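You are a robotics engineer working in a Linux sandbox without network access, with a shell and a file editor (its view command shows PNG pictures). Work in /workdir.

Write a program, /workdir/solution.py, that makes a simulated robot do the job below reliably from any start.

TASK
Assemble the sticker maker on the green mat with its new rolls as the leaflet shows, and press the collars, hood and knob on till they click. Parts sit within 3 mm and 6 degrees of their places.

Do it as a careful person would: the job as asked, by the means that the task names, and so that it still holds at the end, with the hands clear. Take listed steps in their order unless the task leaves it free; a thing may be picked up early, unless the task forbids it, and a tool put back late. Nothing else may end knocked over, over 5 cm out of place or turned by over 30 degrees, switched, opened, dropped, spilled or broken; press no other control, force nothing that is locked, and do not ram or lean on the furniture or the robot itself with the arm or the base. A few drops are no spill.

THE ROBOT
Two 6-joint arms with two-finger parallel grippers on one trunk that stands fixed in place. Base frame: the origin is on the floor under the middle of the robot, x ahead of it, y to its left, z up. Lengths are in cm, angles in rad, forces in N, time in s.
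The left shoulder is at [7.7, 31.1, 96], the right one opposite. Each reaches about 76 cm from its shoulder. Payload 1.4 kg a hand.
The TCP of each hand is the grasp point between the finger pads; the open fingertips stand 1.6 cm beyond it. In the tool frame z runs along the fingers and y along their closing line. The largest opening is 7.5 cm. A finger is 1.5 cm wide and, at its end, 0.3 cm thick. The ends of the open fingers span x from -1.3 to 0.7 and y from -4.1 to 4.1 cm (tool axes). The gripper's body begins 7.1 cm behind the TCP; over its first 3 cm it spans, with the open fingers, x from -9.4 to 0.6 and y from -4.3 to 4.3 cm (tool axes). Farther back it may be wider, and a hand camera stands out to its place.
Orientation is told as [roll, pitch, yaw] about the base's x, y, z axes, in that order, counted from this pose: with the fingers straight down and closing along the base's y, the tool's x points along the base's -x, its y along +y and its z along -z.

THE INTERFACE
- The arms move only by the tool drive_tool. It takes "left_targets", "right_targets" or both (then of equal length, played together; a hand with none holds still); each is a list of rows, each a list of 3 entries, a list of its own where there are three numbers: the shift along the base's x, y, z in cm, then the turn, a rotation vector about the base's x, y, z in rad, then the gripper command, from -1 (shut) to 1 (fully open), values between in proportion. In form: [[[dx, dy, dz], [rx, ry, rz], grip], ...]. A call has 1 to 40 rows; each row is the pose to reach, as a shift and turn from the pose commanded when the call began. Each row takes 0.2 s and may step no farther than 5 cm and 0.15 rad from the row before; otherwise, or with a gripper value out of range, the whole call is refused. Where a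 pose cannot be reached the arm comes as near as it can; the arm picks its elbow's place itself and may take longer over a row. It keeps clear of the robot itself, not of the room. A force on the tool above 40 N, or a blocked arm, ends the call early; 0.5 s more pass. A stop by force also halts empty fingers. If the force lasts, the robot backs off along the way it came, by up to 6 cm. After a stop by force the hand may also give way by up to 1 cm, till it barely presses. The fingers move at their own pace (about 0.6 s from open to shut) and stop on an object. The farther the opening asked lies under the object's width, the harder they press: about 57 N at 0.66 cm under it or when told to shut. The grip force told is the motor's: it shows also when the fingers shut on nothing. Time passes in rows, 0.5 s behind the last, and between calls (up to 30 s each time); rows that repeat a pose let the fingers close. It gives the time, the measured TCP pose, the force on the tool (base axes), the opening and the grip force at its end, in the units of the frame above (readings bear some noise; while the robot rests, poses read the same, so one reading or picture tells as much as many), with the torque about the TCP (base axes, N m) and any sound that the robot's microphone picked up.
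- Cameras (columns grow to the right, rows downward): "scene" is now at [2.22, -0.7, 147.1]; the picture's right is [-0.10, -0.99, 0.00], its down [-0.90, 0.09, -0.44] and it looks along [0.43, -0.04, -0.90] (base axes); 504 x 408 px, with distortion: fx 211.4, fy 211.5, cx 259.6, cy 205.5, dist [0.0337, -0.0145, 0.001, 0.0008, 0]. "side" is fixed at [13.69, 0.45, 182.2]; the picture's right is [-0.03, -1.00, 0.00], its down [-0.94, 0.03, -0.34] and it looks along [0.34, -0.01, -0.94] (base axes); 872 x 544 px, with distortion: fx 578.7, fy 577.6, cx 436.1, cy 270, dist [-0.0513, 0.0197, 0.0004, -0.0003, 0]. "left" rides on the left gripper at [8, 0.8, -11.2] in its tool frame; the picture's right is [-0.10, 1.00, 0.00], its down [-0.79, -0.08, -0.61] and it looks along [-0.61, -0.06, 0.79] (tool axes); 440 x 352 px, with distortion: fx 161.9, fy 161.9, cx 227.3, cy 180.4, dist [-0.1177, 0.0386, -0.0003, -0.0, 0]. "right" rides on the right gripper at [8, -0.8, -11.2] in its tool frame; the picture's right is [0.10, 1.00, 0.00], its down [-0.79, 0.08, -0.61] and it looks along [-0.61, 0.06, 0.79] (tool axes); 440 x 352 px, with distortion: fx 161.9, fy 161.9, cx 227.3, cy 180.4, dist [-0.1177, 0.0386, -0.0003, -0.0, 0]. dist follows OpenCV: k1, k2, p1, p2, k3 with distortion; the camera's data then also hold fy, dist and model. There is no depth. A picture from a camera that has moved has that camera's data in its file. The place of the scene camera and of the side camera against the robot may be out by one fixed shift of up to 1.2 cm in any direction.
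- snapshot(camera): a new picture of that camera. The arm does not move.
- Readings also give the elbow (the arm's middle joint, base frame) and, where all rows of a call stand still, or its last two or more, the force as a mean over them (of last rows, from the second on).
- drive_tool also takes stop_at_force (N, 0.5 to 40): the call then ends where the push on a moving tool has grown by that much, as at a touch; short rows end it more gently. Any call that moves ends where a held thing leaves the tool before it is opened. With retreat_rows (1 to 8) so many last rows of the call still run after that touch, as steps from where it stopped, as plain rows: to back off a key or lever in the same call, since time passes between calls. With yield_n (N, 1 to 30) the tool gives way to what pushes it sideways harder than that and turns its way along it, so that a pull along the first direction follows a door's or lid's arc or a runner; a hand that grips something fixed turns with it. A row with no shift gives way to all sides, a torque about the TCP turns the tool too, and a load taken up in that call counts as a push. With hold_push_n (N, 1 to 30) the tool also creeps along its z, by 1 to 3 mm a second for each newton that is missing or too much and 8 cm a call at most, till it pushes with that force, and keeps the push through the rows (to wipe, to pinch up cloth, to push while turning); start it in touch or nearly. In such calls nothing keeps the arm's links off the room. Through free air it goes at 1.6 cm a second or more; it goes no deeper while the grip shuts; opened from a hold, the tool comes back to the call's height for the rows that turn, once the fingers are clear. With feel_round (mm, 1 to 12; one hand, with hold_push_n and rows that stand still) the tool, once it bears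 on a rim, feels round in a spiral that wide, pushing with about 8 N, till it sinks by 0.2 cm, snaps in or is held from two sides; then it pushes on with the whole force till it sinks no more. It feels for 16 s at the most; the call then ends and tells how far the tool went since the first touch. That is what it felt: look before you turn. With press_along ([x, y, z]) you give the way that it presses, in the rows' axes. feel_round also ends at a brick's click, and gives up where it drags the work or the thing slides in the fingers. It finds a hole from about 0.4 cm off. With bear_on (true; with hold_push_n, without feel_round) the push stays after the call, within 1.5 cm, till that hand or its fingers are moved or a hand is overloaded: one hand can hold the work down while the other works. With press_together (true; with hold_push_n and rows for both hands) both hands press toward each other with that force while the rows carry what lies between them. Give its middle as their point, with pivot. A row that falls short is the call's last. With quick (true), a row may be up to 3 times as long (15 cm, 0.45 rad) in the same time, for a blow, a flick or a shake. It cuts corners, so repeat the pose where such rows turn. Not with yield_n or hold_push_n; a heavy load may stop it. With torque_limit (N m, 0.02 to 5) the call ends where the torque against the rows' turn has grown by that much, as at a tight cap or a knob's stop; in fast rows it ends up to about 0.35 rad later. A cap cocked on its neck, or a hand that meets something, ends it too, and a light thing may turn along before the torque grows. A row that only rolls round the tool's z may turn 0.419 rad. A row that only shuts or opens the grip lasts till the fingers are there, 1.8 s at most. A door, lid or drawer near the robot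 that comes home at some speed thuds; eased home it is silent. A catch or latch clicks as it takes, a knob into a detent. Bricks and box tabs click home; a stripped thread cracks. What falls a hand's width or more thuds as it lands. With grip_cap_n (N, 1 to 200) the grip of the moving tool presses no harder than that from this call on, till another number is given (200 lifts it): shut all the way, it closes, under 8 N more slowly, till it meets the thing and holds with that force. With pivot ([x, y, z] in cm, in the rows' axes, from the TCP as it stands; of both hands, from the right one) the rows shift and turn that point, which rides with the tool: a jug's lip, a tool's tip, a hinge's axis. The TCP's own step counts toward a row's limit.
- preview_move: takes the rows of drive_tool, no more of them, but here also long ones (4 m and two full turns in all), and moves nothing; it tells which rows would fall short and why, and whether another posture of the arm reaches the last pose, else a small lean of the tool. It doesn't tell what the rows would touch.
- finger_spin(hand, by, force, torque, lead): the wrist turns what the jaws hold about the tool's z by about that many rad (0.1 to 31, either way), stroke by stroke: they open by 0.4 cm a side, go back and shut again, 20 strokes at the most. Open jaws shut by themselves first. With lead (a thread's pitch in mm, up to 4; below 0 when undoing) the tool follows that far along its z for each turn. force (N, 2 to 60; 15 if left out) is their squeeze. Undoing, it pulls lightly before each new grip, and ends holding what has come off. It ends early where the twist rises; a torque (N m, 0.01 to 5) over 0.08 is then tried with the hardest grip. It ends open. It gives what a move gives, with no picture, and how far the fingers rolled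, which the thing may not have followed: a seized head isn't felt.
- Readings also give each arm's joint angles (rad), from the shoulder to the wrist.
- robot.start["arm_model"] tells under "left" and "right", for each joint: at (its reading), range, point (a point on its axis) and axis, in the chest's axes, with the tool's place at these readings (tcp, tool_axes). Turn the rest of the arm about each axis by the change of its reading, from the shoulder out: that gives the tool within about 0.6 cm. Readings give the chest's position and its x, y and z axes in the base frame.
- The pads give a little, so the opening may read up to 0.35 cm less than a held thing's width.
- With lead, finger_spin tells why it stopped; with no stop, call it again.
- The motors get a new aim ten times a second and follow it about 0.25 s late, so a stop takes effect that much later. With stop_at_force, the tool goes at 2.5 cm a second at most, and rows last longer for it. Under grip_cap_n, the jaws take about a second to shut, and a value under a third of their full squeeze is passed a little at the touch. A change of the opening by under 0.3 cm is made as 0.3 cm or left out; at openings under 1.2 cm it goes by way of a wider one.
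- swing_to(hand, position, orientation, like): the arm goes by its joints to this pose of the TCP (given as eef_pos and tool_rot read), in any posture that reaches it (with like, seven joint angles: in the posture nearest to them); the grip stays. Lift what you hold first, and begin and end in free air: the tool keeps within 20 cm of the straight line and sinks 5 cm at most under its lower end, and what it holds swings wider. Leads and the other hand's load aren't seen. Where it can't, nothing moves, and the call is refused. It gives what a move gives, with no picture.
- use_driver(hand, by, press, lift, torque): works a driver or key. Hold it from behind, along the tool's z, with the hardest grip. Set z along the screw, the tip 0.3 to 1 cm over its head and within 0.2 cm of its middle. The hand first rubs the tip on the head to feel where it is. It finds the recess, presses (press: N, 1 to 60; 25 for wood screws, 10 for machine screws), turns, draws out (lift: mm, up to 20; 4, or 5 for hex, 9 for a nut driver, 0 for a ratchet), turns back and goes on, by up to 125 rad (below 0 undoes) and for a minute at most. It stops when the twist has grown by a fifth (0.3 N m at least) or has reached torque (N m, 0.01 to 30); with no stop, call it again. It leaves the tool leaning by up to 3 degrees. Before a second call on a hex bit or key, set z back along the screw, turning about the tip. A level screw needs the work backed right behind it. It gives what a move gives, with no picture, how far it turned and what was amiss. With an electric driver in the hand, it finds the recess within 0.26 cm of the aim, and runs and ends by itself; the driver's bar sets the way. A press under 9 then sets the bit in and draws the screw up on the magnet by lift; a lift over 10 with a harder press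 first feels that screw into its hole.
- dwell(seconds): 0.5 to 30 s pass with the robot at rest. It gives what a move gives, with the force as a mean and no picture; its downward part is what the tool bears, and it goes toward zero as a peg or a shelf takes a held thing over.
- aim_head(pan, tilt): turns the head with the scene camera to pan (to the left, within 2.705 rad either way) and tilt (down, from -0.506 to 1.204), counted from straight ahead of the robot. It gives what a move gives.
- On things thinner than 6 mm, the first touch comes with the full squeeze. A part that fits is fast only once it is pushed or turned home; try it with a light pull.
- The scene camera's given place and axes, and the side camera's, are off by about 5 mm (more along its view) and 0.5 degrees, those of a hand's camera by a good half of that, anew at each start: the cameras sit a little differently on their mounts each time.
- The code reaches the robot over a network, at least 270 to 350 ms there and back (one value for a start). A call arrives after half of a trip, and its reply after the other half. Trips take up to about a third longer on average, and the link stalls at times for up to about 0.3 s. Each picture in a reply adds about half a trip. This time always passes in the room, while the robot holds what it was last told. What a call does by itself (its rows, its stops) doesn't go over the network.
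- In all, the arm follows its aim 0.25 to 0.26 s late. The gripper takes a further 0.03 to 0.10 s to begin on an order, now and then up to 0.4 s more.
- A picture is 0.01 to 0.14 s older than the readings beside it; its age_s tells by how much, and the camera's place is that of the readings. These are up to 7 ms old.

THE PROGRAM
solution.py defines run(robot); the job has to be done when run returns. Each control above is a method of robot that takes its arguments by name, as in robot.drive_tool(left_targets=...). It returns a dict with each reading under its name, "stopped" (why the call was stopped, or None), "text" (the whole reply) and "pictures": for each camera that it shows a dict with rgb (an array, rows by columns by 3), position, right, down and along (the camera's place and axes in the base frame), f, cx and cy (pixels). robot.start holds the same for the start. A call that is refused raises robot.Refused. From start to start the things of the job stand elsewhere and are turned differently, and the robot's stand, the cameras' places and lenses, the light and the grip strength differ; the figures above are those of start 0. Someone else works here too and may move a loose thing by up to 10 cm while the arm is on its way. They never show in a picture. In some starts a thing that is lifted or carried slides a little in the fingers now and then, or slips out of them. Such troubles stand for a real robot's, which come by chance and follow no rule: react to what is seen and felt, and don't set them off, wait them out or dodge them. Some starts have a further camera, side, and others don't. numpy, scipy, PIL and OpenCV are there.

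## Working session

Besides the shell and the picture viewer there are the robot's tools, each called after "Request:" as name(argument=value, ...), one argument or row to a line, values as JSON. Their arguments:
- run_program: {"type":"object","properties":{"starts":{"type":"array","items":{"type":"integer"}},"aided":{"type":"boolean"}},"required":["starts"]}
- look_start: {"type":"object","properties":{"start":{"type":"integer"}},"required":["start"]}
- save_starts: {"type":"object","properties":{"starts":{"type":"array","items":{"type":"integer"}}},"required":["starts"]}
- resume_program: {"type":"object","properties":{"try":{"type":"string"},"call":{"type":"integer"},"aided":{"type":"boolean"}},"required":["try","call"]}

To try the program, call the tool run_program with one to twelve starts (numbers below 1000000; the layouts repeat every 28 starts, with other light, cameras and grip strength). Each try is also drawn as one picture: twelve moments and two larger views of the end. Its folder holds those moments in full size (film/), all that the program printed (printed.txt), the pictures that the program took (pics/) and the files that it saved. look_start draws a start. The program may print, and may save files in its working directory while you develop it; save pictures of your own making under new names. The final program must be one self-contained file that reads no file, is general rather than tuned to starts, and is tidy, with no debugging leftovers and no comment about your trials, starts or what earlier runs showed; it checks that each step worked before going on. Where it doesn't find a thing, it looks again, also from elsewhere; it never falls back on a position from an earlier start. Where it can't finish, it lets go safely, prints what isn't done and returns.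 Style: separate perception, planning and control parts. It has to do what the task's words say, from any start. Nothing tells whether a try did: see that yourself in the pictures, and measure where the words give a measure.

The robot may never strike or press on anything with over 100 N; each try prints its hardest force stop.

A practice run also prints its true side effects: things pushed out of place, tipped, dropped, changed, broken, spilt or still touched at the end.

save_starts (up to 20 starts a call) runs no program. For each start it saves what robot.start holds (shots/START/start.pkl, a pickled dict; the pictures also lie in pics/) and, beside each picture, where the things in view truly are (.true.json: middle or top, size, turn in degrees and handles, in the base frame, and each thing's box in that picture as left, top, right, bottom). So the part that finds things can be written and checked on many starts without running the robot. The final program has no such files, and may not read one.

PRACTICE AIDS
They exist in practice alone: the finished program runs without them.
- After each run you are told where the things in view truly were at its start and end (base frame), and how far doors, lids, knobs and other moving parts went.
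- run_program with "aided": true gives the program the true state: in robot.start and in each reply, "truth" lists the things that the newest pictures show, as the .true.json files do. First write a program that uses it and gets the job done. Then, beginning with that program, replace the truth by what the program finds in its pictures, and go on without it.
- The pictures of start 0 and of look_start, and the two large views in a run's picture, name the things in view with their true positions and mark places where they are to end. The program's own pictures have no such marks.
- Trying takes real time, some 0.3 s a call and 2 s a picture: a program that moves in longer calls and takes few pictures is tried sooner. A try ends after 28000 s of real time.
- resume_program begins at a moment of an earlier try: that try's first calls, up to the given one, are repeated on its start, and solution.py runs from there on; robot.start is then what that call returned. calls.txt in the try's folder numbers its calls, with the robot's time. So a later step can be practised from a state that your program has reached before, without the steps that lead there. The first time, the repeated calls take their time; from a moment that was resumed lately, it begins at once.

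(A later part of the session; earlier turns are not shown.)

```bash
cd /workdir; cat src/40_finding.py
```

```text
# =============================================================================================
# Perception: finding the parts
# =============================================================================================

# Colours as hue range (degrees) and least saturation, once the mat has given the white balance.
HUES = {'mat': (180, 230, .2), 'wood': (280, 330, .2), 'pink': (0, 30, .3), 'purple': (38, 70, .35),
        'blue': (110, 165, .17), 'green': (215, 245, .5), 'yellow': (265, 290, .6), 'orange': (291, 315, .6)}
LABELS = {name: k + 1 for k, name in enumerate([*HUES, 'white', 'grey'])}
GREY_AGAINST_MAT = np.array([.33, .17])
PAINT = {'base': [('pink', SHAPES['base'][:1])],
         'hood': [('pink', [HOOD_BAR]), ('grey', [HOOD_SHELL])],
         'adhesive roll': [('orange', SHAPES['adhesive roll'])],
         'backing roll': [('blue', SHAPES['backing roll'])],
         'spool': [('green', SHAPES['spool'])],
         'knob': [('purple', SHAPES['knob'])],
         'guide': [('yellow', [SHAPES['guide'][0]._replace(low=HOLDER.high)])],
         'collar': [('white', SHAPES['collar'])],
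         'roller': [('grey', SHAPES['roller'])]}
# Heights over the ground at which a part's colour is looked for, and the blob's radius there.
SLICES = {'base': ([1.], 7.), 'hood': ([6.3], 1.2), 'adhesive roll': ([2.], 2.5),
          'backing roll': ([2.], 2.5), 'spool': ([2.1], 1.6), 'knob': ([1.], 1.6),
          'guide': ([2.6, .2], 1.), 'collar': ([.6], 1.2), 'roller': ([1.], 1.1)}
ROUND = ('roller', 'spool', 'adhesive roll', 'backing roll', 'collar', 'knob')
ENDS_ALIKE = ('roller', 'adhesive roll', 'backing roll', 'collar', 'guide')
LARGE = ('base', 'hood')
SEARCH_AREA = ((-20., 24.), (-50., 50.))


def middle_of(kind):
    return UP * max(solid.high for solid in SHAPES[kind]) / 2


def about_middle(kind, turns):
    return pose(turns, middle_of(kind) - turns @ middle_of(kind))


def lookalikes(kind, frame):
    """The poses of a part that cannot be told from this one."""
    turns = about(2, np.radians(np.arange(0, 360, 10))) if kind in ROUND else np.eye(3)[None]
    if kind == 'guide':
        turns = about(2, [0, np.pi])
    return frame @ about_middle(kind, turns)


def colour_labels(view, mat_colour):
    light = np.log(cv2.GaussianBlur(view.rgb, (0, 0), .6) + np.float32(10)) - np.log(mat_colour + 10)
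    red, blue = np.moveaxis(light[..., [0, 2]] - light[..., 1:2] - GREY_AGAINST_MAT, -1, 0)
    hue, saturation = np.degrees(np.arctan2(blue, red)) % 360, np.hypot(red, blue)
    labels = np.zeros(hue.shape, np.uint8)
    labels[(saturation < .17) & (light.mean(2) > .45)] = LABELS['white']
    labels[(saturation < .17) & (light.mean(2) < .35)] = LABELS['grey']
    for name, (low, high, least) in HUES.items():
        labels[(hue > low) & (hue < high) & (saturation > least)] = LABELS[name]
    return labels


def silhouette(view, things):
    """Mask of the pixels that the things, given as (shape, pose), may cover."""
    mask = np.zeros(view.blocked.shape, np.uint8)
    for shape, frame in things:
        for solid in shape:
            points = apply(frame, volume_points([solid], 2., -.25))
            local = apply(inverse(view.frame), points)
            points = points[local[:, 2] > .45 * length(local)]
            if len(points) > 2:
                cv2.fillConvexPoly(mask, cv2.convexHull(np.round(view.project(points)).astype(np.int32)), 1)
    return mask > 0


def colour_votes(sights, colour, points):
    """How much the points are seen in the colour, and how much they are seen at all.

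    A sight is a view with a mask of the pixels that tell nothing. With no colour given, any but
    the ground's will do.
    """
    hits, seen = np.zeros((2,) + points.shape[:-1])
    for view, unknown in sights:
        offset, uv = points - view.eye, view.project(points)
        far = length(offset)
        shown = view.shows(uv, 1) & (offset @ view.frame[:3, 2] > .45 * far) & (offset[..., 2] < -.2 * far)
        columns, rows = np.moveaxis(np.where(shown[..., None], uv + .5, 0).astype(int), -1, 0)
        weight = (shown & ~unknown[rows, columns]) * np.minimum((25 / far) ** 2, 1)
        label = view.labels[rows, columns]
        bare = (label == LABELS['mat']) | (label == LABELS['wood'])
        hit = label == LABELS[colour] if colour else ~bare
        seen += weight * np.where(hit | bare, 1, .3)
        hits += weight * hit
    return hits, seen


def colour_match(paint, frames, sights):
    """The share of a part that is seen in the colours of its paint, for a stack of poses."""
    shares = []
    for colour, solids in paint:
        size = max(2 * max(solid[2:-2]) for solid in solids)
        local = volume_points(solids, max(.8, size / 11), .15)
        hits, seen = colour_votes(sights, colour, apply(frames, local))
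        shares.append(hits.sum(1) / (seen.sum(1) + .05 * len(local)))
    return np.mean(shares, 0)


def ground_height(points, things):
    """Height of the table, the mat or a large flat part under each point."""
    height = np.where((abs(points[..., :2]) <= MAT_HALF).all(-1), 0, -MAT_THICKNESS)
    for shape, frame in things:
        slab = shape[0]
        if isinstance(slab, Box) and slab.half_y > 5:
            local = (points[..., :2] - frame[:2, 3]) @ frame[:2, :2]
            height = np.where((abs(local) <= slab[2:4]).all(-1), frame[2, 3] + slab.high, height)
    return height


def rested(kind, turns, spots, things):
    """Poses in which the part, turned so and with its middle over the spots, touches the ground."""
    local = volume_points(SHAPES[kind][:3], 3. if kind in LARGE else .6) - middle_of(kind)
    points = apply(pose(turns, np.c_[spots, np.zeros(len(spots))]), local)
    height = (ground_height(points, things) - points[..., 2]).max(1)
    return pose(turns, np.c_[spots, height] - turns @ middle_of(kind))


def resting_turns(kind, spot):
    """The ways in which a part may rest at a spot: upright, lying, or leaning on the mat's edge."""
    half_turn = about(2, np.radians(np.arange(0, 180, 15)))
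    if kind in LARGE:
        return [np.r_[half_turn, about(2, np.pi) @ half_turn]]
    lying = half_turn @ about(0, np.pi / 2)
    if kind not in ENDS_ALIKE or kind == 'guide':
        lying = np.r_[lying, about(2, np.pi) @ lying]
    if kind == 'guide':
        return [half_turn, lying]
    families = [np.eye(3)[None], lying]
    for axis in (0, 1):
        if abs(abs(spot[axis]) - MAT_HALF[axis]) < 3.5:
            hinge = np.cross(UP, np.eye(3)[axis] * np.sign(spot[axis]))
            families += [rotation(np.outer(np.radians(leans), hinge)) for leans in ((12, 18, 24), (31, 38, 46))]
    return families


def likely_spots(kind, sights, things, count):
    """Places where the views agree on a blob of the part's colour and size."""
    cell, (heights, radius) = .4, SLICES[kind]
    grid = np.stack(np.meshgrid(*(np.arange(*span, cell) for span in SEARCH_AREA), [0.], indexing='ij'), -1)[:, :, 0]
    ground, score = ground_height(grid, things), 0
    for height in heights:
        hits, seen = colour_votes(sights, PAINT[kind][0][0], grid + UP * (ground + height)[..., None])
        share = hits / (seen + .1)
        inner, outer = (cv2.GaussianBlur(share, (0, 0), k * radius / cell) for k in (.5, 1.5))
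        score = np.maximum(score, inner - outer)
    reach = 2 * int(1.2 * radius / cell) + 1
    peaks = (score == cv2.dilate(score, np.ones((reach, reach), np.uint8))) & (score > max(.06, .35 * score.max()))
    return grid[peaks][np.argsort(-score[peaks])[:count], :2]


def closest_sights(sights, point, count=6):
    def nearness(sight):
        view, unknown = sight
        uv = view.project(point)
        shown = view.shows(uv) and not unknown[int(uv[1]), int(uv[0])]
        return (.1 + shown) * max(unit(point - view.eye) @ view.frame[:3, 2] - .45, 0) ** .3 / length(point - view.eye)
    return sorted(sights, key=nearness, reverse=True)[:count]


def colour_pose(kind, paint, turns, spot, sights, things):
    """The pose near a spot, turned in about one of these ways, that fills the part's colour best."""
    spots = np.tile(spot, (len(turns), 1))
    moves = np.mgrid[-1:2, -1:2, -1:2].reshape(3, -1).T[np.argsort(np.arange(27) != 13)]
    for step, keep in [(2., 8), (1.3, 6)] * (kind in LARGE) + [(.8, 4), (.7, 3), (.5, 2), (.3, 2), (.2, 1), (.1, 1)]:
        tried_turns = (about(2, moves[:, 2] * min(step, .8) * .15) @ turns[:, None]).reshape(-1, 3, 3)
        tried_spots = (spots[:, None] + moves[:, :2] * step).reshape(-1, 2)
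        frames = rested(kind, tried_turns, tried_spots, things)
        match = colour_match(paint, frames, sights).reshape(len(turns), -1)
        kept = np.argsort(-match.max(1))[:keep]
        best = kept * len(moves) + match.argmax(1)[kept]
        turns, spots = tried_turns[best], tried_spots[best]
    return frames[best[0]], match.max()


def is_upright(frame):
    return tilt_of(frame) < .05


def refined(shape, frame, views, things, reaches=(3, 2, 1.5, 1.5), free=False):
    """Fits a resting part to the edges. Unless it leans or is set free, it stays flat on its ground."""
    opaque = [thing for thing in things if thing[0] is not SHAPES['hood']]
    flat = abs(np.sin(2 * tilt_of(frame))) < .06 and not free
    doubt = np.array([1, 1, .002, .0005, .0005, .3] if flat else [.5, .5, .2, .15, .15, .3])
    return fit_edges(shape, frame, views, doubt, opaque, reaches, .4 if shape[0][2] > 5 else .25)


def sights_for(kind, views, things):
    """The views, each with the pixels that other things cover. The base's plate hides nothing."""
    if kind != 'hood':
        things = [(SPINDLES + SPINDLE_STUBS if shape is SHAPES['base'] else shape, frame) for shape, frame in things]
    return [(view, silhouette(view, things)) for view in views]


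def find_part(kind, shape, views, things, furniture):
    """The likeliest pose of a part of this kind beside the known things, and a score up to 1."""
    sights, wide = sights_for(kind, views, things), (5, 4, 3, 2, 1.5, 1.5)
    paint = PAINT[kind] + [(None, shape)] * 3 * (kind == 'base' and len(shape) > len(SHAPES[kind]))
    best_score, best_frame = 0., None
    for spot in likely_spots(kind, sights, things, 4):
        near = closest_sights(sights, np.r_[spot, 1.])
        close_views = [view for view, _ in near]

        def score_of(fit):
            return fit.support * (1 + 2 * colour_match(paint, fit.frame[None], near)[0]) / 3 * min(fit.count / 15, 1)

        guesses = [colour_pose(kind, paint, turns, spot, near, things) for turns in resting_turns(kind, spot)]
        frames = [frame for frame, match in guesses if match > .3]
        if kind in LARGE:
            frames += [frame @ flat_pose(0, 0, yaw=np.pi) for frame in frames]
        fits = [refined(shape, frame, close_views, things, wide) for frame in frames]
        if not fits:
            continue
        fit = max(fits, key=lambda fit: score_of(fit) + .04 * is_upright(fit.frame))
        freed = refined(shape, fit.frame, close_views, things, wide, free=True)
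        if score_of(freed) > score_of(fit) + .1:
            fit = freed
        middle = apply(fit.frame, middle_of(kind))
        if score_of(fit) > best_score and middle[0] > SEARCH_AREA[0][0] and distance(middle, furniture) > .6:
            best_score, best_frame = score_of(fit), fit.frame
    return best_frame, best_score


def right_way_round(kind, frame, former):
    """Tells the ends of a lying part apart, where they look alike.

    Its top points as it did in its former pose, or else away from the mat that it has toppled off.
    """
    middle = apply(frame, middle_of(kind))[:2]
    way = former[:2, 2] + .3 * unit(middle - np.clip(middle, 3 - MAT_HALF, MAT_HALF - 3))
    if kind in ENDS_ALIKE and tilt_of(frame) > 1 and frame[:2, 2] @ way < 0:
        return frame @ about_middle(kind, about(1, np.pi))
    return frame


def find_leaflet(views):
    """The leaflet as a slab that leans back from its white foot behind the mat, or None."""
    xs, ys = np.arange(MAT_HALF[0] + 2, 34, .5), np.arange(-60, 60, .5)
    grid = np.stack(np.meshgrid(xs, ys, [-MAT_THICKNESS], indexing='ij'), -1)[:, :, 0]
    hits, seen = colour_votes([(view, view.blocked) for view in views], 'white', grid)
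    paper = cv2.morphologyEx((hits > .4 * seen + .02).astype(np.uint8), cv2.MORPH_OPEN, np.ones((3, 9), np.uint8))
    if paper.sum() < 100:
        return None
    front = np.argmax(paper.any(1))
    span = ys[paper[front:front + 8].any(0)]
    sheet = Box(1., 0, 1., max(np.ptp(span) / 2, 21.), -1., 30.)
    return [sheet], pose(about(1, .38), (xs[front] - .5, (span[0] + span[-1]) / 2, -MAT_THICKNESS))


def slide_in_hand(kind, held, view, mount, others):
    """The shift, in the tool's frame, by which a held part is seen to have slid down between the pads."""
    from_world = mount @ inverse(view.frame)
    view = copy(view)
    view.frame = mount
    others = [(shape, from_world @ frame) for shape, frame in others if shape is not SHAPES['hood']]
    shifts = np.outer(np.arange(0, 1.6, .1), unit(from_world[:3, 2] * [-1, 0, -1]))
    support = np.array([fit_edges(SHAPES[kind], shifted(held, shift), [view], [.03, .02, .03, .003, .01, .003], others,
                                  (1.5, 1.5), .5 if kind in LARGE else .2).support for shift in shifts])
    return shifts[np.argmax(support)] * (support.max() > max(support[0] + .17, .42))


# ---- What is known of the table ----

KIT = ['base', 'hood', 'guide', 'adhesive roll', 'backing roll', 'spool', 'knob', 'collar', 'collar',
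       'roller', 'roller']
GROUND = [([Box(0, 0, 200., 200., -20., -MAT_THICKNESS), Box(0, 0, *MAT_HALF, -20., 0)], np.eye(4))]
ANYWHERE = [([Box(2., 0, 22., 50., -1., 8.3)], np.eye(4))]  # the room in which a lost part may be


class Part:
    """A part of the kit. It lies at frame, or sits on the base at seat, or is held or lost."""

    def __init__(self, kind):
        self.kind, self.shape = kind, SHAPES[kind]
        self.frame = self.seat = self.last_seen = None
        self.former, self.held = np.eye(4), False
        self.valid_from, self.inspected, self.searches = 0, None, 0

    @property
    def lost(self):
        return self.frame is None and self.seat is None and not self.held


class Scene:
    """The parts, the furniture and the views that they are known from."""

    def __init__(self):
        self.parts = [Part(kind) for kind in KIT]
        self.base = self.parts[0]
        self.furniture, self.views, self.holder = [], [], None

    def frame_of(self, part):
        if part.seat is None or self.base.frame is None:
            return part.frame
        return self.base.frame @ part.seat

    def fitted(self, step):
        return any(part.seat is step.seat for part in self.parts)

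    def loose(self, kind):
        return [part for part in self.parts if part.kind == kind and part.frame is not None]

    def goals(self, step):
        return lookalikes(step.kind, self.base.frame @ step.seat)

    def things(self, *without):
        frames = [(part, self.frame_of(part)) for part in self.parts if part not in without]
        return [(part.shape, frame) for part, frame in frames if frame is not None]

    def beside(self, part):
        """The things other than a part and what sits on it."""
        return self.things(part, *[p for p in self.parts if part is self.base and p.seat is not None])

    def obstacles(self, *without):
        return self.things(*without) + self.furniture + GROUND

    def hazards(self):
        """What a travelling hand has to keep clear of."""
        return self.obstacles() + ANYWHERE * any(part.lost for part in self.parts)

    def outline(self, part):
        """A part's shape; the guide's with its holder, the base's with the parts that sit on it."""
        solids = list(part.shape)
        if part.kind == 'guide' and part.frame is not None and self.holder is not None:
            solids += [HOLDER] * bool(length(twist_between(self.holder, part.frame)) < .7)
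        for fitted in self.parts:
            if part is self.base and fitted.seat is not None:
                x, y, z = fitted.seat[:3, 3]
                shape = [s._replace(low=s.high) if s is HOOD_SHELL else s for s in fitted.shape]
                solids += [s._replace(x=s.x + x, y=s.y + y, low=s.low + z, high=s.high + z) for s in shape]
        return solids

    def faint(self, part):
        """Whether most edges of a part are those of the clear hood, or are seen through it."""
        return part.kind == 'hood' or part is self.base and any(p.kind == 'hood' and p.seat is not None for p in self.parts)

    def lose(self, part, point=None):
        """Forgets where a part is, and that the views so far could tell."""
        part.last_seen = apply(self.frame_of(part), middle_of(part.kind)) if point is None else point
        self.set_down(part, None)

    def set_down(self, part, frame):
        part.frame, part.seat, part.held, part.valid_from = frame, None, False, len(self.views)
        part.former = part.former if frame is None else frame

    def add(self, view):
        """Takes in a view, and loses the parts that it should show and does not."""
        missing = [part for part in self.parts if part.frame is not None and self.denies(view, part)]
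        for part in missing:
            print('The %s is no longer where it was.' % part.kind)
            self.lose(part)
        self.views.append(view)

    def denies(self, view, part):
        colour, solids = PAINT[part.kind][0]
        points = apply(part.frame, volume_points(solids, 2. if part.kind == 'base' else .8, .3))
        if length(points.mean(0) - view.eye) > 36 or view.shows(view.project(points)).mean() < .5:
            return False
        sights = sights_for(part.kind, [view], self.things(part))
        (hits, seen), (mat, _), (wood, _) = (colour_votes(sights, name, points) for name in (colour, 'mat', 'wood'))
        against = seen - hits if part.kind == 'hood' else mat + wood
        return (seen > 0).mean() > .5 and against.sum() > (.3 if part.kind == 'base' else .75) * seen.sum()

    def find(self, part):
        """Looks for a part in the views that are still valid for it."""
        views = self.views[part.valid_from:][-16:]
        if not views:
            return False
        frame, score = find_part(part.kind, self.outline(part), views, self.beside(part), self.furniture)
        if score < (.27 if self.faint(part) else .42):
            return False
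        part.frame = part.former = right_way_round(part.kind, frame, part.former)
        if part.kind == 'guide' and self.holder is None and is_upright(frame):
            self.holder = frame
            self.furniture.append(([HOLDER], frame))
        return True
```

```bash
cd /workdir; cat src/50_planning.py
```

```text
# =============================================================================================
# Planning: how to hold a part, and by which stations it gets to its seat
# =============================================================================================

# The seat is in the base's frame. At entry above it the part meets its pin, and above clear it
# is free of its neighbours too.
Step = namedtuple('Step', 'kind seat entry clear clicks')
STEPS = ([Step('roller', flat_pose(p.x, p.y, PLATE_TOP), 3.35, 3.8, False) for p in ROLLER_PINS]
         + [Step('guide', flat_pose(SLOT.x, SLOT.y, PLATE_TOP), 1.08, 1.08, False),
            Step('spool', flat_pose(SPOOL_PIN.x, SPOOL_PIN.y, PLATE_TOP), 2.55, 2.65, False)]
         + [Step(kind, flat_pose(s.x, s.y, PLATE_TOP), 3.85, 3.85, False)
            for kind, s in zip(('adhesive roll', 'backing roll'), SPINDLES)]
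         + [Step('collar', flat_pose(s.x, s.y, s.high), .85, .85, True) for s in SPINDLES]
         + [Step('hood', flat_pose(0, 0, PLATE_TOP), .7, 1.3, True),
            Step('knob', flat_pose(SPOOL_PIN.x, SPOOL_PIN.y, PLATE_TOP + SPOOL_STUB.low), 1., 1., True)])

CLICKING = {step.kind for step in STEPS if step.clicks}

# A place to grip. The point lies by depth beyond the TCP, the fingertips stay above the floor,
# and the yaws (degrees) turn the closing line away from the part's y axis.
Handle = namedtuple('Handle', 'point yaws width depth floor cost')
ROLL_HANDLES = [Handle((0, 0, 2.6), [0], 5., .5, .3, 0)]
HANDLES = {
    'roller': [Handle((0, 0, 2.7), [0], 2., .6, .3, 0), Handle((0, 0, 3.1), [0], 2., 1.1, .3, .4),
               Handle((0, 0, 2.3), [0], 2., 1.1, .3, .6), Handle((0, 0, 1.1), [0], 2., 1.1, .3, 1.)],
    'guide': [Handle((0, 0, 2.9), [90, 270], 3.4, .6, .3, 0), Handle((0, 0, 3.1), [0, 180], .38, .9, .3, 1.5)],
    'spool': [Handle((0, 0, 4.55), [0], 4.2, .6, .3, 0), Handle((0, 0, 2.6), [0], 2.38, .9, .6, 1.),
              Handle((0, 0, .15), [0], 4.2, 1., -1., 3.)],
    'adhesive roll': ROLL_HANDLES,
    'backing roll': ROLL_HANDLES,
    'collar': [Handle((0, 0, .7), [0], 2.36, 1.15, .27, 0)],
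    'hood': [Handle((0, 0, 6.3), [90, 270], 3.86, .9, 5.6, 0), Handle((0, 0, 6.3), [0, 180], 1.26, .9, 5.6, .3)],
    'knob': [Handle((0, 0, 1.1), [0], 3.32, .9, .35, 0), Handle((0, 0, 1.4), [0], 3.32, 1.15, .35, .6),
             Handle((0, 0, 1.45), [0], 3.32, 1.35, .35, 2.)],
    'base': [Handle((1.2, 0, 2.3), [0, 180], 2.68, 1., 1.4, 0),
             *[Handle((p.x, p.y, 2.6), range(0, 360, 30), .58, .9, 1.4, 1.) for p in ROLLER_PINS],
             *[Handle((s.x, s.y, 3.2), range(0, 360, 30), 1.2, .5, 1.4, 2.5) for s in SPINDLES]],
}
CAMERA_CORNERS = ((7.65, -12.05), (8.9, -11.05), (8.7, -13.45), (10., -12.45))
FINGER_GAP = .65
LEG_COST, MOST_LEGS = 4., 5
MOST_LEAN = np.radians(64)

Hold = namedtuple('Hold', 'frame width cost')
Leg = namedtuple('Leg', 'arm hold take put last cost')


@lru_cache(None)
def gripper_balls(opening, side):
    """The gripper as rows of x, y, z and radius, in the tool's frame."""
    balls = []
    for z in (1.5, 1.1, .7, .3, -.2, -.8, -1.4, -2.2, -3.1, -4., -4.9, -6.3):
        low, high, thick = (np.interp(-z, -FINGER_SECTIONS[:, 0], column) for column in FINGER_SECTIONS[:, 1:].T)
        radius = min(thick / 2, .45)
        layers = np.linspace(radius, thick - radius, int(np.ceil(thick / .9)))
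        xs = np.linspace(low + radius, high - radius, int((high - low) / max(.35, 2.2 * radius)) + 2)
        balls += [(x, sign * (opening / 2 + y), z, radius) for x in xs for y in layers for sign in (-1, 1)]
    balls += [(x, y, -7.6, 1.3) for x in np.linspace(-8.5, 0, 5) for y in np.linspace(-3.4, 3.4, 4)]
    balls += [(-4.4, 0, z, 3.5) for z in (-11, -14, -17)]
    balls += [(x, .1 * x * side, -11.6, 1.2) for x in (1, 3, 5, 7)] + [(8.8, .8 * side, -12.2, 1.4)]
    balls += [(x, .8 * side + y, z, .65) for x, z in CAMERA_CORNERS for y in (-1.1, 1.1)]
    return np.array(balls)


def part_balls(kind, frame):
    """A part as balls, in the frame that its pose is given in."""
    step = 1.5 if kind in LARGE else 1.
    points = apply(frame, volume_points(SHAPES[kind], step))
    return np.c_[points, np.zeros(len(points))]


def clearance(tools, balls, obstacles):
    """The least gap, up to 3 cm, between the balls and the obstacles for each pose of the tool."""
    return (distance(apply(tools, balls[:, :3]), obstacles, 3. + balls[:, 3]) - balls[:, 3]).min(-1)


@lru_cache(None)
def holds_for(kind, finely):
    """The poses of the tool in the part's frame in which nothing but the pads touch it."""
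    pitches = np.r_[-135:160:2] if finely else np.r_[-35:66:5, -135:-40:10, 75:160:10]
    if kind in LARGE:
        pitches = np.r_[-10:56:8]
    holds = []
    for handle, pitch in product(HANDLES[kind], np.radians(pitches)):
        tips = handle.floor + (1.6 - handle.depth) * np.cos(pitch) + .6 * abs(np.sin(pitch))
        point = np.r_[handle.point[:2], max(handle.point[2], tips)]
        for turn in tool_turn(np.radians(handle.yaws), pitch):
            frame = pose(turn, point - handle.depth * turn[:, 2])
            openings = handle.width + np.array([.4, .9, 2 * FINGER_GAP])
            if all(clearance(frame, gripper_balls(o, 0), [(SHAPES[kind], np.eye(4))]) > .12 for o in openings):
                holds.append(Hold(frame, handle.width, handle.cost + 12 * max(pitch - .67, 0) * (kind in LARGE)))
    return holds


def posture_costs(arm, tools, pressing):
    """How awkward each tool pose is for the arm; infinite where it cannot be had.

    A stretched arm is unsteady, and a wrist that stands far beside the fingers cannot press hard.
    """
    lean, slant = np.arccos(np.clip(-tools[..., 2, 2], -1, 1)), abs(tools[..., 2, 1])
    costs = np.full(lean.shape, np.inf)
    sane = (lean < MOST_LEAN) & (slant < .37)
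    q = arm.model.joints(tools[sane])
    margin = np.minimum(arm.model.margin(tools[sane]), arm.model.margin(shifted(tools[sane], 5 * UP)) + .03)
    strain = 2.5 * np.exp(-np.maximum(margin, 0) / .07) + 20 * np.maximum(.8 - q[:, 2], 0) ** 2
    if pressing:
        strain += .8 * np.maximum(wrist_lever(q, arm.side) - 6, 0)
    costs[sane] = np.where(margin > .025, 1.5 * lean[sane] ** 2 + 12 * slant[sane] ** 2 + .1 * q[:, 5] ** 2 + strain, np.inf)
    for tool in arm.shunned:
        unlike = 3 - (tools[..., :3, :3] * tool[:3, :3]).sum((-1, -2))
        costs += 2 * np.exp(-unlike / .15) * (length(tools[..., :2, 3] - tool[:2, 3]) < 4)
    return costs


def crowding_costs(tools, frames, kind, width, side, obstacles):
    """How near the hand comes to things as it goes straight down to a part at frames and shuts."""
    lifts = shifted(tools[:, None], np.outer([0, .8, 2., 3.5, 5.], UP))
    wide = gripper_balls(width + 2 * FINGER_GAP, side)
    gaps = np.minimum(clearance(lifts, wide, obstacles), clearance(lifts, gripper_balls(width, side), obstacles))
    own = clearance(inverse(frames)[:, None] @ lifts, wide, [(SHAPES[kind], np.eye(4))]).min(1)
    costs = 4 * np.exp(-np.maximum(gaps[:, 1:].min(1), 0) / .3)
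    return np.where((gaps.min(1) > .08) & (own > .15), costs, np.inf)


class Station:
    """A place where a part is taken or put, in any of several poses, and what each hold costs there.

    The costs leave out crowding until they are checked.
    """

    def __init__(self, kind, frames, arms, holds, obstacles, extra=0., weight=1., pressing=False):
        self.kind, self.frames, self.arms, self.holds, self.obstacles = kind, frames, arms, holds, obstacles
        tools = frames @ np.array([hold.frame for hold in holds])[:, None]
        self.each = np.array([weight * posture_costs(arm, tools, pressing) + extra for arm in arms])
        self.costs = self.each.min(-1)
        self.checked = np.zeros(self.costs.shape, bool)

    def check(self, choice):
        """Makes the cost of one arm and hold exact; tells whether it already was."""
        if self.checked[choice]:
            return True
        costs, hold = self.each[choice], self.holds[choice[1]]
        tried = np.flatnonzero(np.isfinite(costs))
        costs[tried] += crowding_costs(self.frames[tried] @ hold.frame, self.frames[tried], self.kind,
                                       hold.width, self.arms[choice[0]].side, self.obstacles)
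        self.costs[choice], self.checked[choice] = costs.min(), True
        return False

    def best_frame(self, choice):
        return self.frames[np.argmin(self.each[choice])]


def cheapest_route(takes, puts, allowed):
    """The first leg of the cheapest way from takes[0] to puts[0]; the other stations are relays."""
    arms, holds = takes[0].arms, takes[0].holds
    hold_costs = np.array([hold.cost for hold in holds]) + LEG_COST
    take, put = (np.array([station.costs for station in stations]) for stations in (takes, puts))
    legs = (take[:, None] + put + hold_costs).min((2, 3)) + np.where(allowed, 0, np.inf)
    while True:
        to_go, route = [legs[:, 0]], [0]
        for _ in range(MOST_LEGS - 1):
            to_go.append((legs + np.r_[0, to_go[-1][1:]]).min(1))
        if not np.isfinite(to_go[-1][0]):
            return None
        for rest in to_go[-2::-1] + [np.full(len(puts), np.inf)]:
            route.append(int(np.argmin(legs[route[-1]] + np.r_[0, rest[1:]])))
            if route[-1] == 0:
                break
        choices = [np.unravel_index(np.argmin(take[i] + put[j] + hold_costs), take.shape[1:])
                   for i, j in zip(route[:-1], route[1:])]
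        exact = True
        for i, j, choice in zip(route[:-1], route[1:], choices):
            if not (takes[i].check(choice) and puts[j].check(choice)):
                exact, take[i], put[j] = False, takes[i].costs, puts[j].costs
                legs[i] = (take[i] + put + hold_costs).min((1, 2)) + np.where(allowed[i], 0, np.inf)
                legs[:, j] = (take + put[j] + hold_costs).min((1, 2)) + np.where(allowed[:, j], 0, np.inf)
                break
        if exact:
            first = choices[0]
            return Leg(arms[first[0]], holds[first[1]], takes[0].best_frame(first),
                       puts[route[1]].best_frame(first), route[1] == 0, to_go[-1][0])


def free_poses(kind, turns, things, count, apart, near):
    """Roomy poses on the mat for a part, some way apart, with what each costs."""
    spots = np.mgrid[-12:13:2, -28:29:2].reshape(2, -1).T.astype(float)
    frames = rested(kind, np.repeat(turns, len(spots), 0), np.tile(spots, (len(turns), 1)), [])
    points = apply(frames, volume_points(SHAPES[kind][:1 if kind in LARGE else 3], 2.5))
    room = distance(points, things, 6.).min(1)
    rim = (MAT_HALF - abs(points[..., :2])).min((1, 2))
    middles = apply(frames, middle_of(kind))[:, :2]
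    costs = np.where((room > 1.2) & (rim > (0 if kind in LARGE else 2)),
                     1.5 * np.exp(-room / 2) + .015 * length(middles - near[:2]), np.inf)
    chosen = []
    for k in np.argsort(costs)[:np.isfinite(costs).sum()]:
        rivals = [j for j in chosen if j // len(spots) == k // len(spots)]
        if len(rivals) < count and all(length(middles[k] - middles[j]) >= apart for j in rivals):
            chosen.append(k)
    return frames[chosen], costs[chosen]


def leaning_poses(kind, frames):
    """An upright round part may be let go leaning, by up to half of what would topple it."""
    if kind not in ROUND or not is_upright(frames[0]):
        return frames, np.zeros(len(frames))
    rim = np.array([SHAPES[kind][0].radius, 0, 0])
    angles = np.array([0, .1, .2, .35, .5, .6])
    angles = angles[angles < .52 * np.arctan2(rim[0], middle_of(kind)[2])]
    leans = pose(about(1, angles), rim - about(1, angles) @ rim)
    return (frames @ leans[:, None]).reshape(-1, 4, 4), np.repeat(1.5 * np.arange(len(angles)), len(frames))


def relay_poses(scene, part, near, standing):
    """Where a part may be set down on the way: upright, and also lying if it does not stand yet."""
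    things = scene.things(part) + scene.furniture
    if part.kind not in ROUND:
        return free_poses(part.kind, about(2, np.radians(np.arange(0, 360, 30))), things, 3, 8., near)
    frames, costs = free_poses(part.kind, np.eye(3)[None], things, 24, 5.5, near)
    if not standing:
        turns = about(2, np.radians(np.arange(0, 360, 45))) @ about(0, np.pi / 2)
        lying, lying_costs = free_poses(part.kind, turns, things, 5, 9., near)
        frames, costs = np.r_[frames, lying], np.r_[costs, lying_costs]
    return frames, costs


def plan_leg(scene, part, goals, arms, goal_costs=0.):
    """The next carry that brings a part toward one of the goal poses, or None."""
    legs = (plan_with(holds_for(part.kind, finely), scene, part, goals, arms, goal_costs) for finely in (False, True))
    return next(filter(None, legs), None)


def plan_with(holds, scene, part, goals, arms, goal_costs):
    kind, obstacles = part.kind, scene.obstacles(part)
    takes = [Station(kind, lookalikes(kind, part.frame), arms, holds, obstacles)]
    puts = [Station(kind, goals, arms, holds, obstacles, goal_costs, 1.3, kind in CLICKING)]
    sure = is_upright(part.frame) or kind not in ROUND
    direct = cheapest_route(takes, puts, np.array([[sure]]))
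    if direct and direct.cost < 2 * LEG_COST + 1 or kind == 'base':
        return direct
    near = (part.frame[:3, 3] + goals[0, :3, 3]) / 2
    upright = [sure]
    for frame, cost in zip(*relay_poses(scene, part, near, tilt_of(part.frame) < 1)):
        frames = lookalikes(kind, frame)
        takes.append(Station(kind, frames, arms, holds, obstacles))
        frames, extra = leaning_poses(kind, frames)
        puts.append(Station(kind, frames, arms, holds, obstacles, extra + cost))
        upright.append(is_upright(frame))
    allowed = np.ones((len(takes), len(puts)), bool)
    allowed[:, 0] = upright
    return cheapest_route(takes, puts, allowed)


def plan_held(scene, part, goals, arm, hold, goal_costs=0.):
    """The best of the goal poses for a part that is already in the hand, or None."""
    station = Station(part.kind, goals, [arm], [hold], scene.obstacles(part), goal_costs)
    station.check((0, 0))
    return station.best_frame((0, 0)) if np.isfinite(station.costs[0, 0]) else None


def reach_to(points, arms):
    """How far the points lie out from the nearer shoulder."""
    return np.min([length(points[..., :2] - arm.shoulder[:2]) for arm in arms], 0)


def ways_to_take(scene, part, arms):
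    """The easiest poses of the tool, each with its balls, in which a part could be taken but for the base."""
    holds, ways = holds_for(part.kind, True), []
    station = Station(part.kind, lookalikes(part.kind, part.frame), arms, holds, scene.obstacles(part, scene.base))
    for choice in sorted(np.ndindex(station.costs.shape), key=station.costs.__getitem__):
        if len(ways) < 30 and np.isfinite(station.costs[choice]):
            station.check(choice)
            arm, hold = arms[choice[0]], holds[choice[1]]
            if np.isfinite(station.costs[choice]):
                ways.append((station.best_frame(choice) @ hold.frame, gripper_balls(hold.width + 2 * FINGER_GAP, arm.side)))
    return ways


def base_goals(scene, arms):
    """Poses, with costs, to which the base is worth moving.

    It is, if it overhangs the mat, lies far off, or bars the low way to a part beyond it.
    """
    pins = np.array([step.seat[:3, 3] for step in STEPS])
    far_parts = [part for part in scene.parts[1:] if part.frame is not None and reach_to(part.frame[:3, 3], arms) > 60]
    approaches = [ways_to_take(scene, part, arms) for part in far_parts]

    def strain(frames):
        points = apply(frames, pins)[..., :2]
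        overhang = (abs(points) - MAT_HALF + 1.5).max((-1, -2))
        barred = sum(np.max([clearance(inverse(frames) @ tool, balls, [(SHAPES['base'], np.eye(4))])
                             for tool, balls in ways], 0) < .6 for ways in approaches if ways)
        return .4 * np.maximum(reach_to(points, arms).max(-1) - 57, 0) + 8 * (overhang > 0) + 8 * barred

    here = scene.base.frame
    turns = about(2, yaw_of(here) + np.radians([0, -15, 15]))
    frames, costs = free_poses('base', turns, scene.things(scene.base) + scene.furniture, 99, 0., here[:3, 3])
    costs = strain(frames) + costs + .05 * length(frames[:, :2, 3] - here[:2, 3]) + abs(wrapped(yaw_of(frames) - yaw_of(here)))
    worthwhile = [k for k in np.argsort(costs)[:20] if costs[k] < strain(here) - .5]
    return frames[worthwhile], costs[worthwhile]


# ---- Free moves and viewpoints ----

def raised(tool, balls, obstacles, least):
    """The pose straight above, by least or more, at which the hand is well clear of everything."""
    tools = shifted(tool, np.outer(least + np.arange(0, 12, .5), UP))
    return tools[np.argmax(np.r_[clearance(tools[:-1], balls, obstacles) > 1.3, True])]


def lifted(arm, tool, level):
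    """The pose raised to a level, and moved along the arm's reach as far as its joints need."""
    inward = unit((arm.shoulder - tool[:3, 3]) * [1, 1, 0])
    rise = max(level - tool[2, 3], 0)
    ways = np.array(sorted(range(-6, 16), key=abs)) * min(rise / 6, 1)
    tools = shifted(tool, rise * UP + np.outer(ways, inward))
    return tools[np.argmax(np.minimum(arm.model.margin(tools), .12))]


def safe_route(arm, goal, balls, obstacles, lowest):
    """Poses by which the hand goes up, over everything at the least height that will do, and down."""
    best, start = None, arm.pose
    spare = np.maximum(1.8 - clearance(np.array([start, goal]), balls, obstacles), 0)
    for level in lowest + np.arange(0, 20, 1.5):
        route = np.array([start, lifted(arm, start, level), lifted(arm, goal, level), goal])
        q = within_limits(arm.model.joints(route))
        room = min(clearance(arm.model.rough_pose(np.linspace(*q[k:k + 2], count)), balls, obstacles).min() + more
                   for k, count, more in ((0, 5, spare[0] + .2), (1, 30, 0), (2, 5, spare[1] + .2)))
        if best is None or room > best[0]:
            best = room, route[1:]
        if room > 1.8:
            break
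    return best[1]


def viewpoint(arm, target, yaw, far, balls, obstacles):
    """A pose from which the hand's camera sees the target past the fingertips and the trunk, or None."""
    sight = unit(np.array([-.3, 0, 1.]))
    for pitch in np.radians(sorted(range(-24, 50, 4), key=abs)):
        turn = tool_turn(yaw, pitch)
        tools = pose(turn, target - (arm.mount[:3, 3] + np.outer(far + np.arange(20), sight)) @ turn.T)
        tools = tools[(tools[:, 2, 3] > (13 if far > 20 else 9)) & (clearance(tools, balls, obstacles) > 2.5)]
        if len(tools) and arm.model.margin(tools[0]) > .1 and not covered(
                target[None], apply(tools[0], arm.mount[:3, 3]), [([TRUNK], arm.model.from_base)], -2.5)[0]:
            return tools[0]
    return None
```

```bash
cd /workdir; cat src/30_shapes.py; tail -60 dev/x11.py | cut -c1-200
```

```text
# =============================================================================================
# Perception: the shapes of the parts, and fitting them to edges in the pictures
# =============================================================================================

# Upright solids in a part's own frame, whose origin is the middle of its underside.
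# A cylinder or box of no height is only a line on a face, such as the rim of a hole.
Cylinder = namedtuple('Cylinder', 'x y radius low high')
Box = namedtuple('Box', 'x y half_x half_y low high')

PLATE_TOP = 1.
ROLLER_PINS = [Cylinder(1.2, y, .29, PLATE_TOP, 4.23) for y in (1.05, -1.05)]
SPINDLES = [Cylinder(-5.02, y, .6, PLATE_TOP, 4.85) for y in (3.3, -3.3)]
SPINDLE_STUBS = [Cylinder(s.x, s.y, .38, s.high, 5.7) for s in SPINDLES]
SPOOL_PIN = Cylinder(5.5, 3.4, .39, PLATE_TOP, 3.43)
SLOT_BLOCK = Box(5.6, -1.6, 2.1, .56, PLATE_TOP, 2.08)
SLOT = Box(5.6, -1.6, 1.73, .23, 2.08, 2.08)
RAILS = ([Box(0, y, 7., .16, PLATE_TOP, 1.7) for y in (6.45, -6.45)]
         + [Box(x, 0, .16, 5., PLATE_TOP, 1.7) for x in (8.45, -8.45)])
HOOD_SHELL = Box(0, 0, 9., 7., 0, 5.3)
HOOD_BAR = Box(0, 0, 1.93, .63, 5.3, 7.2)
HOOD_RING = [Cylinder(SPOOL_PIN.x, SPOOL_PIN.y, radius, 5.33, 5.33) for radius in (.81, 1.13)]
HOLDER = Box(0, 0, 2.3, .8, 0, .97)
TRUNK = Box(0, 0, TRUNK_FRONT, 40., 60., TRUNK_TOP)
SPOOL_FLANGE = Cylinder(0, 0, 2.1, 4.1, 5.)
SPOOL_NECK = Cylinder(0, 0, .69, 5., 5.5)
SPOOL_STUB = Cylinder(0, 0, .39, 5.5, 6.5)


def bored(radius, height, *rims):
    return [Cylinder(0, 0, radius, 0, height)] + [Cylinder(0, 0, r, height, height) for r in rims]


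SHAPES = {
    'base': [Box(0, 0, 9., 7., 0, PLATE_TOP), SPOOL_PIN, SLOT_BLOCK, SLOT, *ROLLER_PINS, *SPINDLES,
             *SPINDLE_STUBS, *RAILS],
    'roller': bored(1., 3.8, .3),
    'guide': [Box(0, 0, 1.7, .19, 0, 4.)],
    'spool': [Cylinder(0, 0, 2.1, 0, .3), Cylinder(0, 0, 1.19, .3, 4.1), SPOOL_FLANGE, SPOOL_NECK,
              SPOOL_STUB],
    'adhesive roll': bored(2.5, 3.8, .62),
    'backing roll': bored(2.5, 3.8, .62),
    'collar': bored(1.18, .95, .36),
    'hood': [HOOD_SHELL, HOOD_BAR, *HOOD_RING],
    'knob': bored(1.66, 1.8),
}


def volume_points(shape, step, inset=0.):
    """Points all through a shape and on its faces, which lie by the inset within the true ones."""
    clouds = []
    for solid in shape:
        half = np.array([solid[2], solid[-3], (solid.high - solid.low) / 2])
        if half[2] == 0:
            continue
        half = np.maximum(half - inset, .02)
        axes = [np.linspace(-1, 1, max(int(np.ceil(2 * h / step)) + 1, 3 if k < 2 else 2)) for k, h in enumerate(half)]
        cloud = np.stack(np.meshgrid(*axes), -1).reshape(-1, 3)
        if isinstance(solid, Cylinder):
            cloud[:, :2] = unit(cloud[:, :2]) * abs(cloud[:, :2]).max(1)[:, None]
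        clouds.append(cloud * half + [solid.x, solid.y, (solid.low + solid.high) / 2])
    return np.vstack(clouds) if clouds else np.zeros((0, 3))


def distance(points, things, most=3.):
    """Signed distance from points to the nearest of the things, given as (shape, pose), up to most."""
    flat = points.reshape(-1, 3)
    nearest = np.array(np.broadcast_to(most, points.shape[:-1]), float).ravel()
    for shape, frame in things:
        solids = [solid for solid in shape if solid.high > solid.low]
        reach = np.max([(abs(s.x) + s[2], abs(s.y) + s[-3], max(s.high, -s.low)) for s in solids], 0)
        local = (flat - frame[:3, 3]) @ frame[:3, :3]
        beyond = abs(local) - reach
        near = np.flatnonzero((beyond[:, 0] < nearest) & (beyond[:, 1] < nearest) & (beyond[:, 2] < nearest))
        x, y, z = local[near].T
        for solid in solids:
            above = np.maximum(z - solid.high, solid.low - z)
            if isinstance(solid, Cylinder):
                beside = np.hypot(x - solid.x, y - solid.y) - solid.radius
            else:
                beside = outside(abs(x - solid.x) - solid.half_x, abs(y - solid.y) - solid.half_y)
            nearest[near] = np.minimum(nearest[near], outside(beside, above))
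    return nearest.reshape(points.shape[:-1])


def outside(a, b):
    """Signed distance to a corner, from the signed distances to its two faces."""
    return np.hypot(np.maximum(a, 0), np.maximum(b, 0)) + np.minimum(np.maximum(a, b), 0)


def edge_points(shape, eye, step):
    """Points on a shape's edges and outline as seen from the eye, and the edges' directions."""
    points, directions = [], []

    def add_line(start, end):
        count = int(length(end - start) / step)
        points.append(start + np.outer((np.arange(count) + .5) / max(count, 1), end - start))
        directions.append(np.tile(unit(end - start), (count, 1)))

    for solid in shape:
        foot, rise = np.array([solid.x, solid.y, solid.low]), UP * (solid.high - solid.low)
        if isinstance(solid, Cylinder):
            angles = np.linspace(0, 2 * np.pi, max(8, int(2 * np.pi * solid.radius / step)), endpoint=False)
            spokes = about(2, angles)
            for z in {solid.low, solid.high}:
                points.append(spokes[..., 0] * solid.radius + [solid.x, solid.y, z])
                directions.append(spokes[..., 1])
            sight = eye - foot
            spread = np.arccos(min(solid.radius / max(length(sight[:2]), 1e-6), 1))
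            for angle in np.arctan2(sight[1], sight[0]) + np.array([-spread, spread]):
                start = foot + about(2, angle)[:, 0] * solid.radius
                add_line(start, start + rise)
        else:
            corners = foot + np.array([[1, 1, 0], [1, -1, 0], [-1, -1, 0], [-1, 1, 0]]) * [solid.half_x, solid.half_y, 0]
            for start, end in zip(corners, np.roll(corners, 1, 0)):
                add_line(start, start + rise)
                for z in {0, rise[2]}:
                    add_line(start + UP * z, end + UP * z)
    return np.vstack(points), np.vstack(directions)


def hides(shape, points, eye, inset=.03):
    """Which points lie behind the shape as seen from the eye, all in the shape's frame."""
    far = length(eye - points)
    way = (eye - points) / far[:, None]
    way = np.where(abs(way) < 1e-9, 1e-9, way)
    hidden = np.zeros(len(points), bool)
    for solid in shape:
        if solid.high == solid.low:
            continue
        span = (np.array([solid.low + inset, solid.high - inset]) - points[:, 2:]) / way[:, 2:]
        enter, leave, offset = span.min(1), span.max(1), points[:, :2] - solid[:2]
        if isinstance(solid, Cylinder):
            a, b = (way[:, :2] ** 2).sum(1), (offset * way[:, :2]).sum(1)
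            root = b * b - a * ((offset ** 2).sum(1) - (solid.radius - inset) ** 2)
            half = np.sqrt(np.maximum(root, 0))
            enter = np.maximum(enter, (-b - half) / a)
            leave = np.where(root > 0, np.minimum(leave, (-b + half) / a), -1)
        else:
            for k in (0, 1):
                span = (np.array([-1, 1]) * (solid[2 + k] - inset) - offset[:, k:k + 1]) / way[:, k:k + 1]
                enter, leave = np.maximum(enter, span.min(1)), np.minimum(leave, span.max(1))
        hidden |= (leave > np.maximum(enter, 0)) & (enter < far)
    return hidden


def covered(points, eye, others, inset=-.1):
    """Which points are hidden by any of the other things, given as (shape, pose)."""
    hidden = np.zeros(len(points), bool)
    for shape, frame in others:
        back = inverse(frame)
        hidden |= hides(shape, apply(back, points), apply(back, eye), inset)
    return hidden


Fit = namedtuple('Fit', 'frame support count spread')
ON_MAT = np.array([1., 1., .01, .002, .002, .3])
ANY_POSE = np.array([1., 1., 1., .4, .4, .3])


def fit_edges(shape, frame, views, doubt=ON_MAT, others=(), reaches=(3, 2, 1.5, 1.5), step=.25):
    """Refines a pose so that the shape's edges lie on edges in the views.

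    The doubt tells how far the pose may shift and turn. The support is the share of the
    visible edge points that lie on an edge in the end.
    """
    start, prior = frame, np.diag(1 / np.asarray(doubt) ** 2)
    for reach in reaches:
        jacs, misses, weights = [], [], []
        for view in views:
            eye = apply(inverse(frame), view.eye)
            local, along = edge_points(shape, eye, step)
            world = apply(frame, local)
            uv = view.project(world)
            seen = view.shows(uv) & ((world - view.eye) @ view.frame[:3, 2] > 3)
            seen[seen] = ~hides(shape, local[seen], eye) & ~covered(world[seen], view.eye, others)
            if seen.sum() < 4:
                continue
            world, uv = world[seen], uv[seen]
            tangents = (view.project(world + .02 * along[seen] @ frame[:3, :3].T) - uv) / .02
            normals = unit(tangents)[:, ::-1] * [1, -1]
            offsets, change = profiles(view.rgb.astype(np.float32), uv, normals, reach)
            miss, height = best_peaks(offsets, length(change), np.exp(-.85 * (offsets[1:-1] / reach) ** 2))
            slope = np.array([((view.project(world + .01 * e) - uv) * normals).sum(1) for e in np.eye(3)]).T / .01
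            jacs.append(np.c_[slope, np.cross(world - frame[:3, 3], slope)])
            misses.append(miss)
            weights.append(np.c_[np.clip((height - 3) / 22, 0, 1), np.minimum(length(tangents) * step / 2, 1)])
        if not jacs:
            return Fit(frame, 0., 0, np.asarray(doubt, float))
        jac, miss, (clear, share) = np.vstack(jacs), np.concatenate(misses), np.vstack(weights).T
        twist, gone = np.zeros(6), twist_between(start, frame)
        for scale in (.6, .45, .3, .3, .3):
            left = miss - jac @ twist
            trust = 6 * clear * share / (1 + (left / (scale * reach)) ** 2)
            information = jac.T @ (jac * trust[:, None]) + prior
            twist = np.linalg.solve(information, jac.T @ (trust * miss) - prior @ gone)
        frame = twisted(frame, twist)
    support = np.average(np.sqrt(clear) * np.exp(-(left / .7) ** 2), weights=share)
    return Fit(frame, support, share.sum(), np.sqrt(np.diag(np.linalg.inv(information))))

def peck(arm,corr,a,lift=1.8):
    q=joints_for(arm.read,arm.side)
    aside=twist_between(forward(q,arm.side),forward(q+a*np.array([.012,0,-.012,.02,.02,.02]),arm.side))
    up=np.array([0,0,lift,0,0,0.])
    rows=[up*.6,up+corr,up+corr+aside,up+corr+aside]+[up+corr+aside*s for s in (.6,.3,.1,0)]+[corr+up*s for s in (.75,.5,.3,.15,.05,0,0)]
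    arm.drive(rows)
def experiment(w):
    arm=w.arm; base=w.scene.base; step=STEPS[1]; rng=np.random.default_rng(0)
    seat=inverse(base.frame)@arm.pose@w.load.frame; seat=pose(about(2,yaw_of(seat)),step.seat[:3,3])
    def off():
        w.look(); return twist_between(base.frame@seat,arm.pose@w.load.frame)
    for a in (0,1,2):
        peck(arm,np.zeros(6),a); o=off(); print('a',a,mm(o))
        for k in range(7):
            c=np.r_[rng.uniform(-.15,.15,2),0,0,0,0] if k>1 else np.zeros(6)
            peck(arm,c,a); n=off(); print('   cmd %.1f %.1f miss'%tuple(c[:2]*10),mm(n-o-c)); o=n
```

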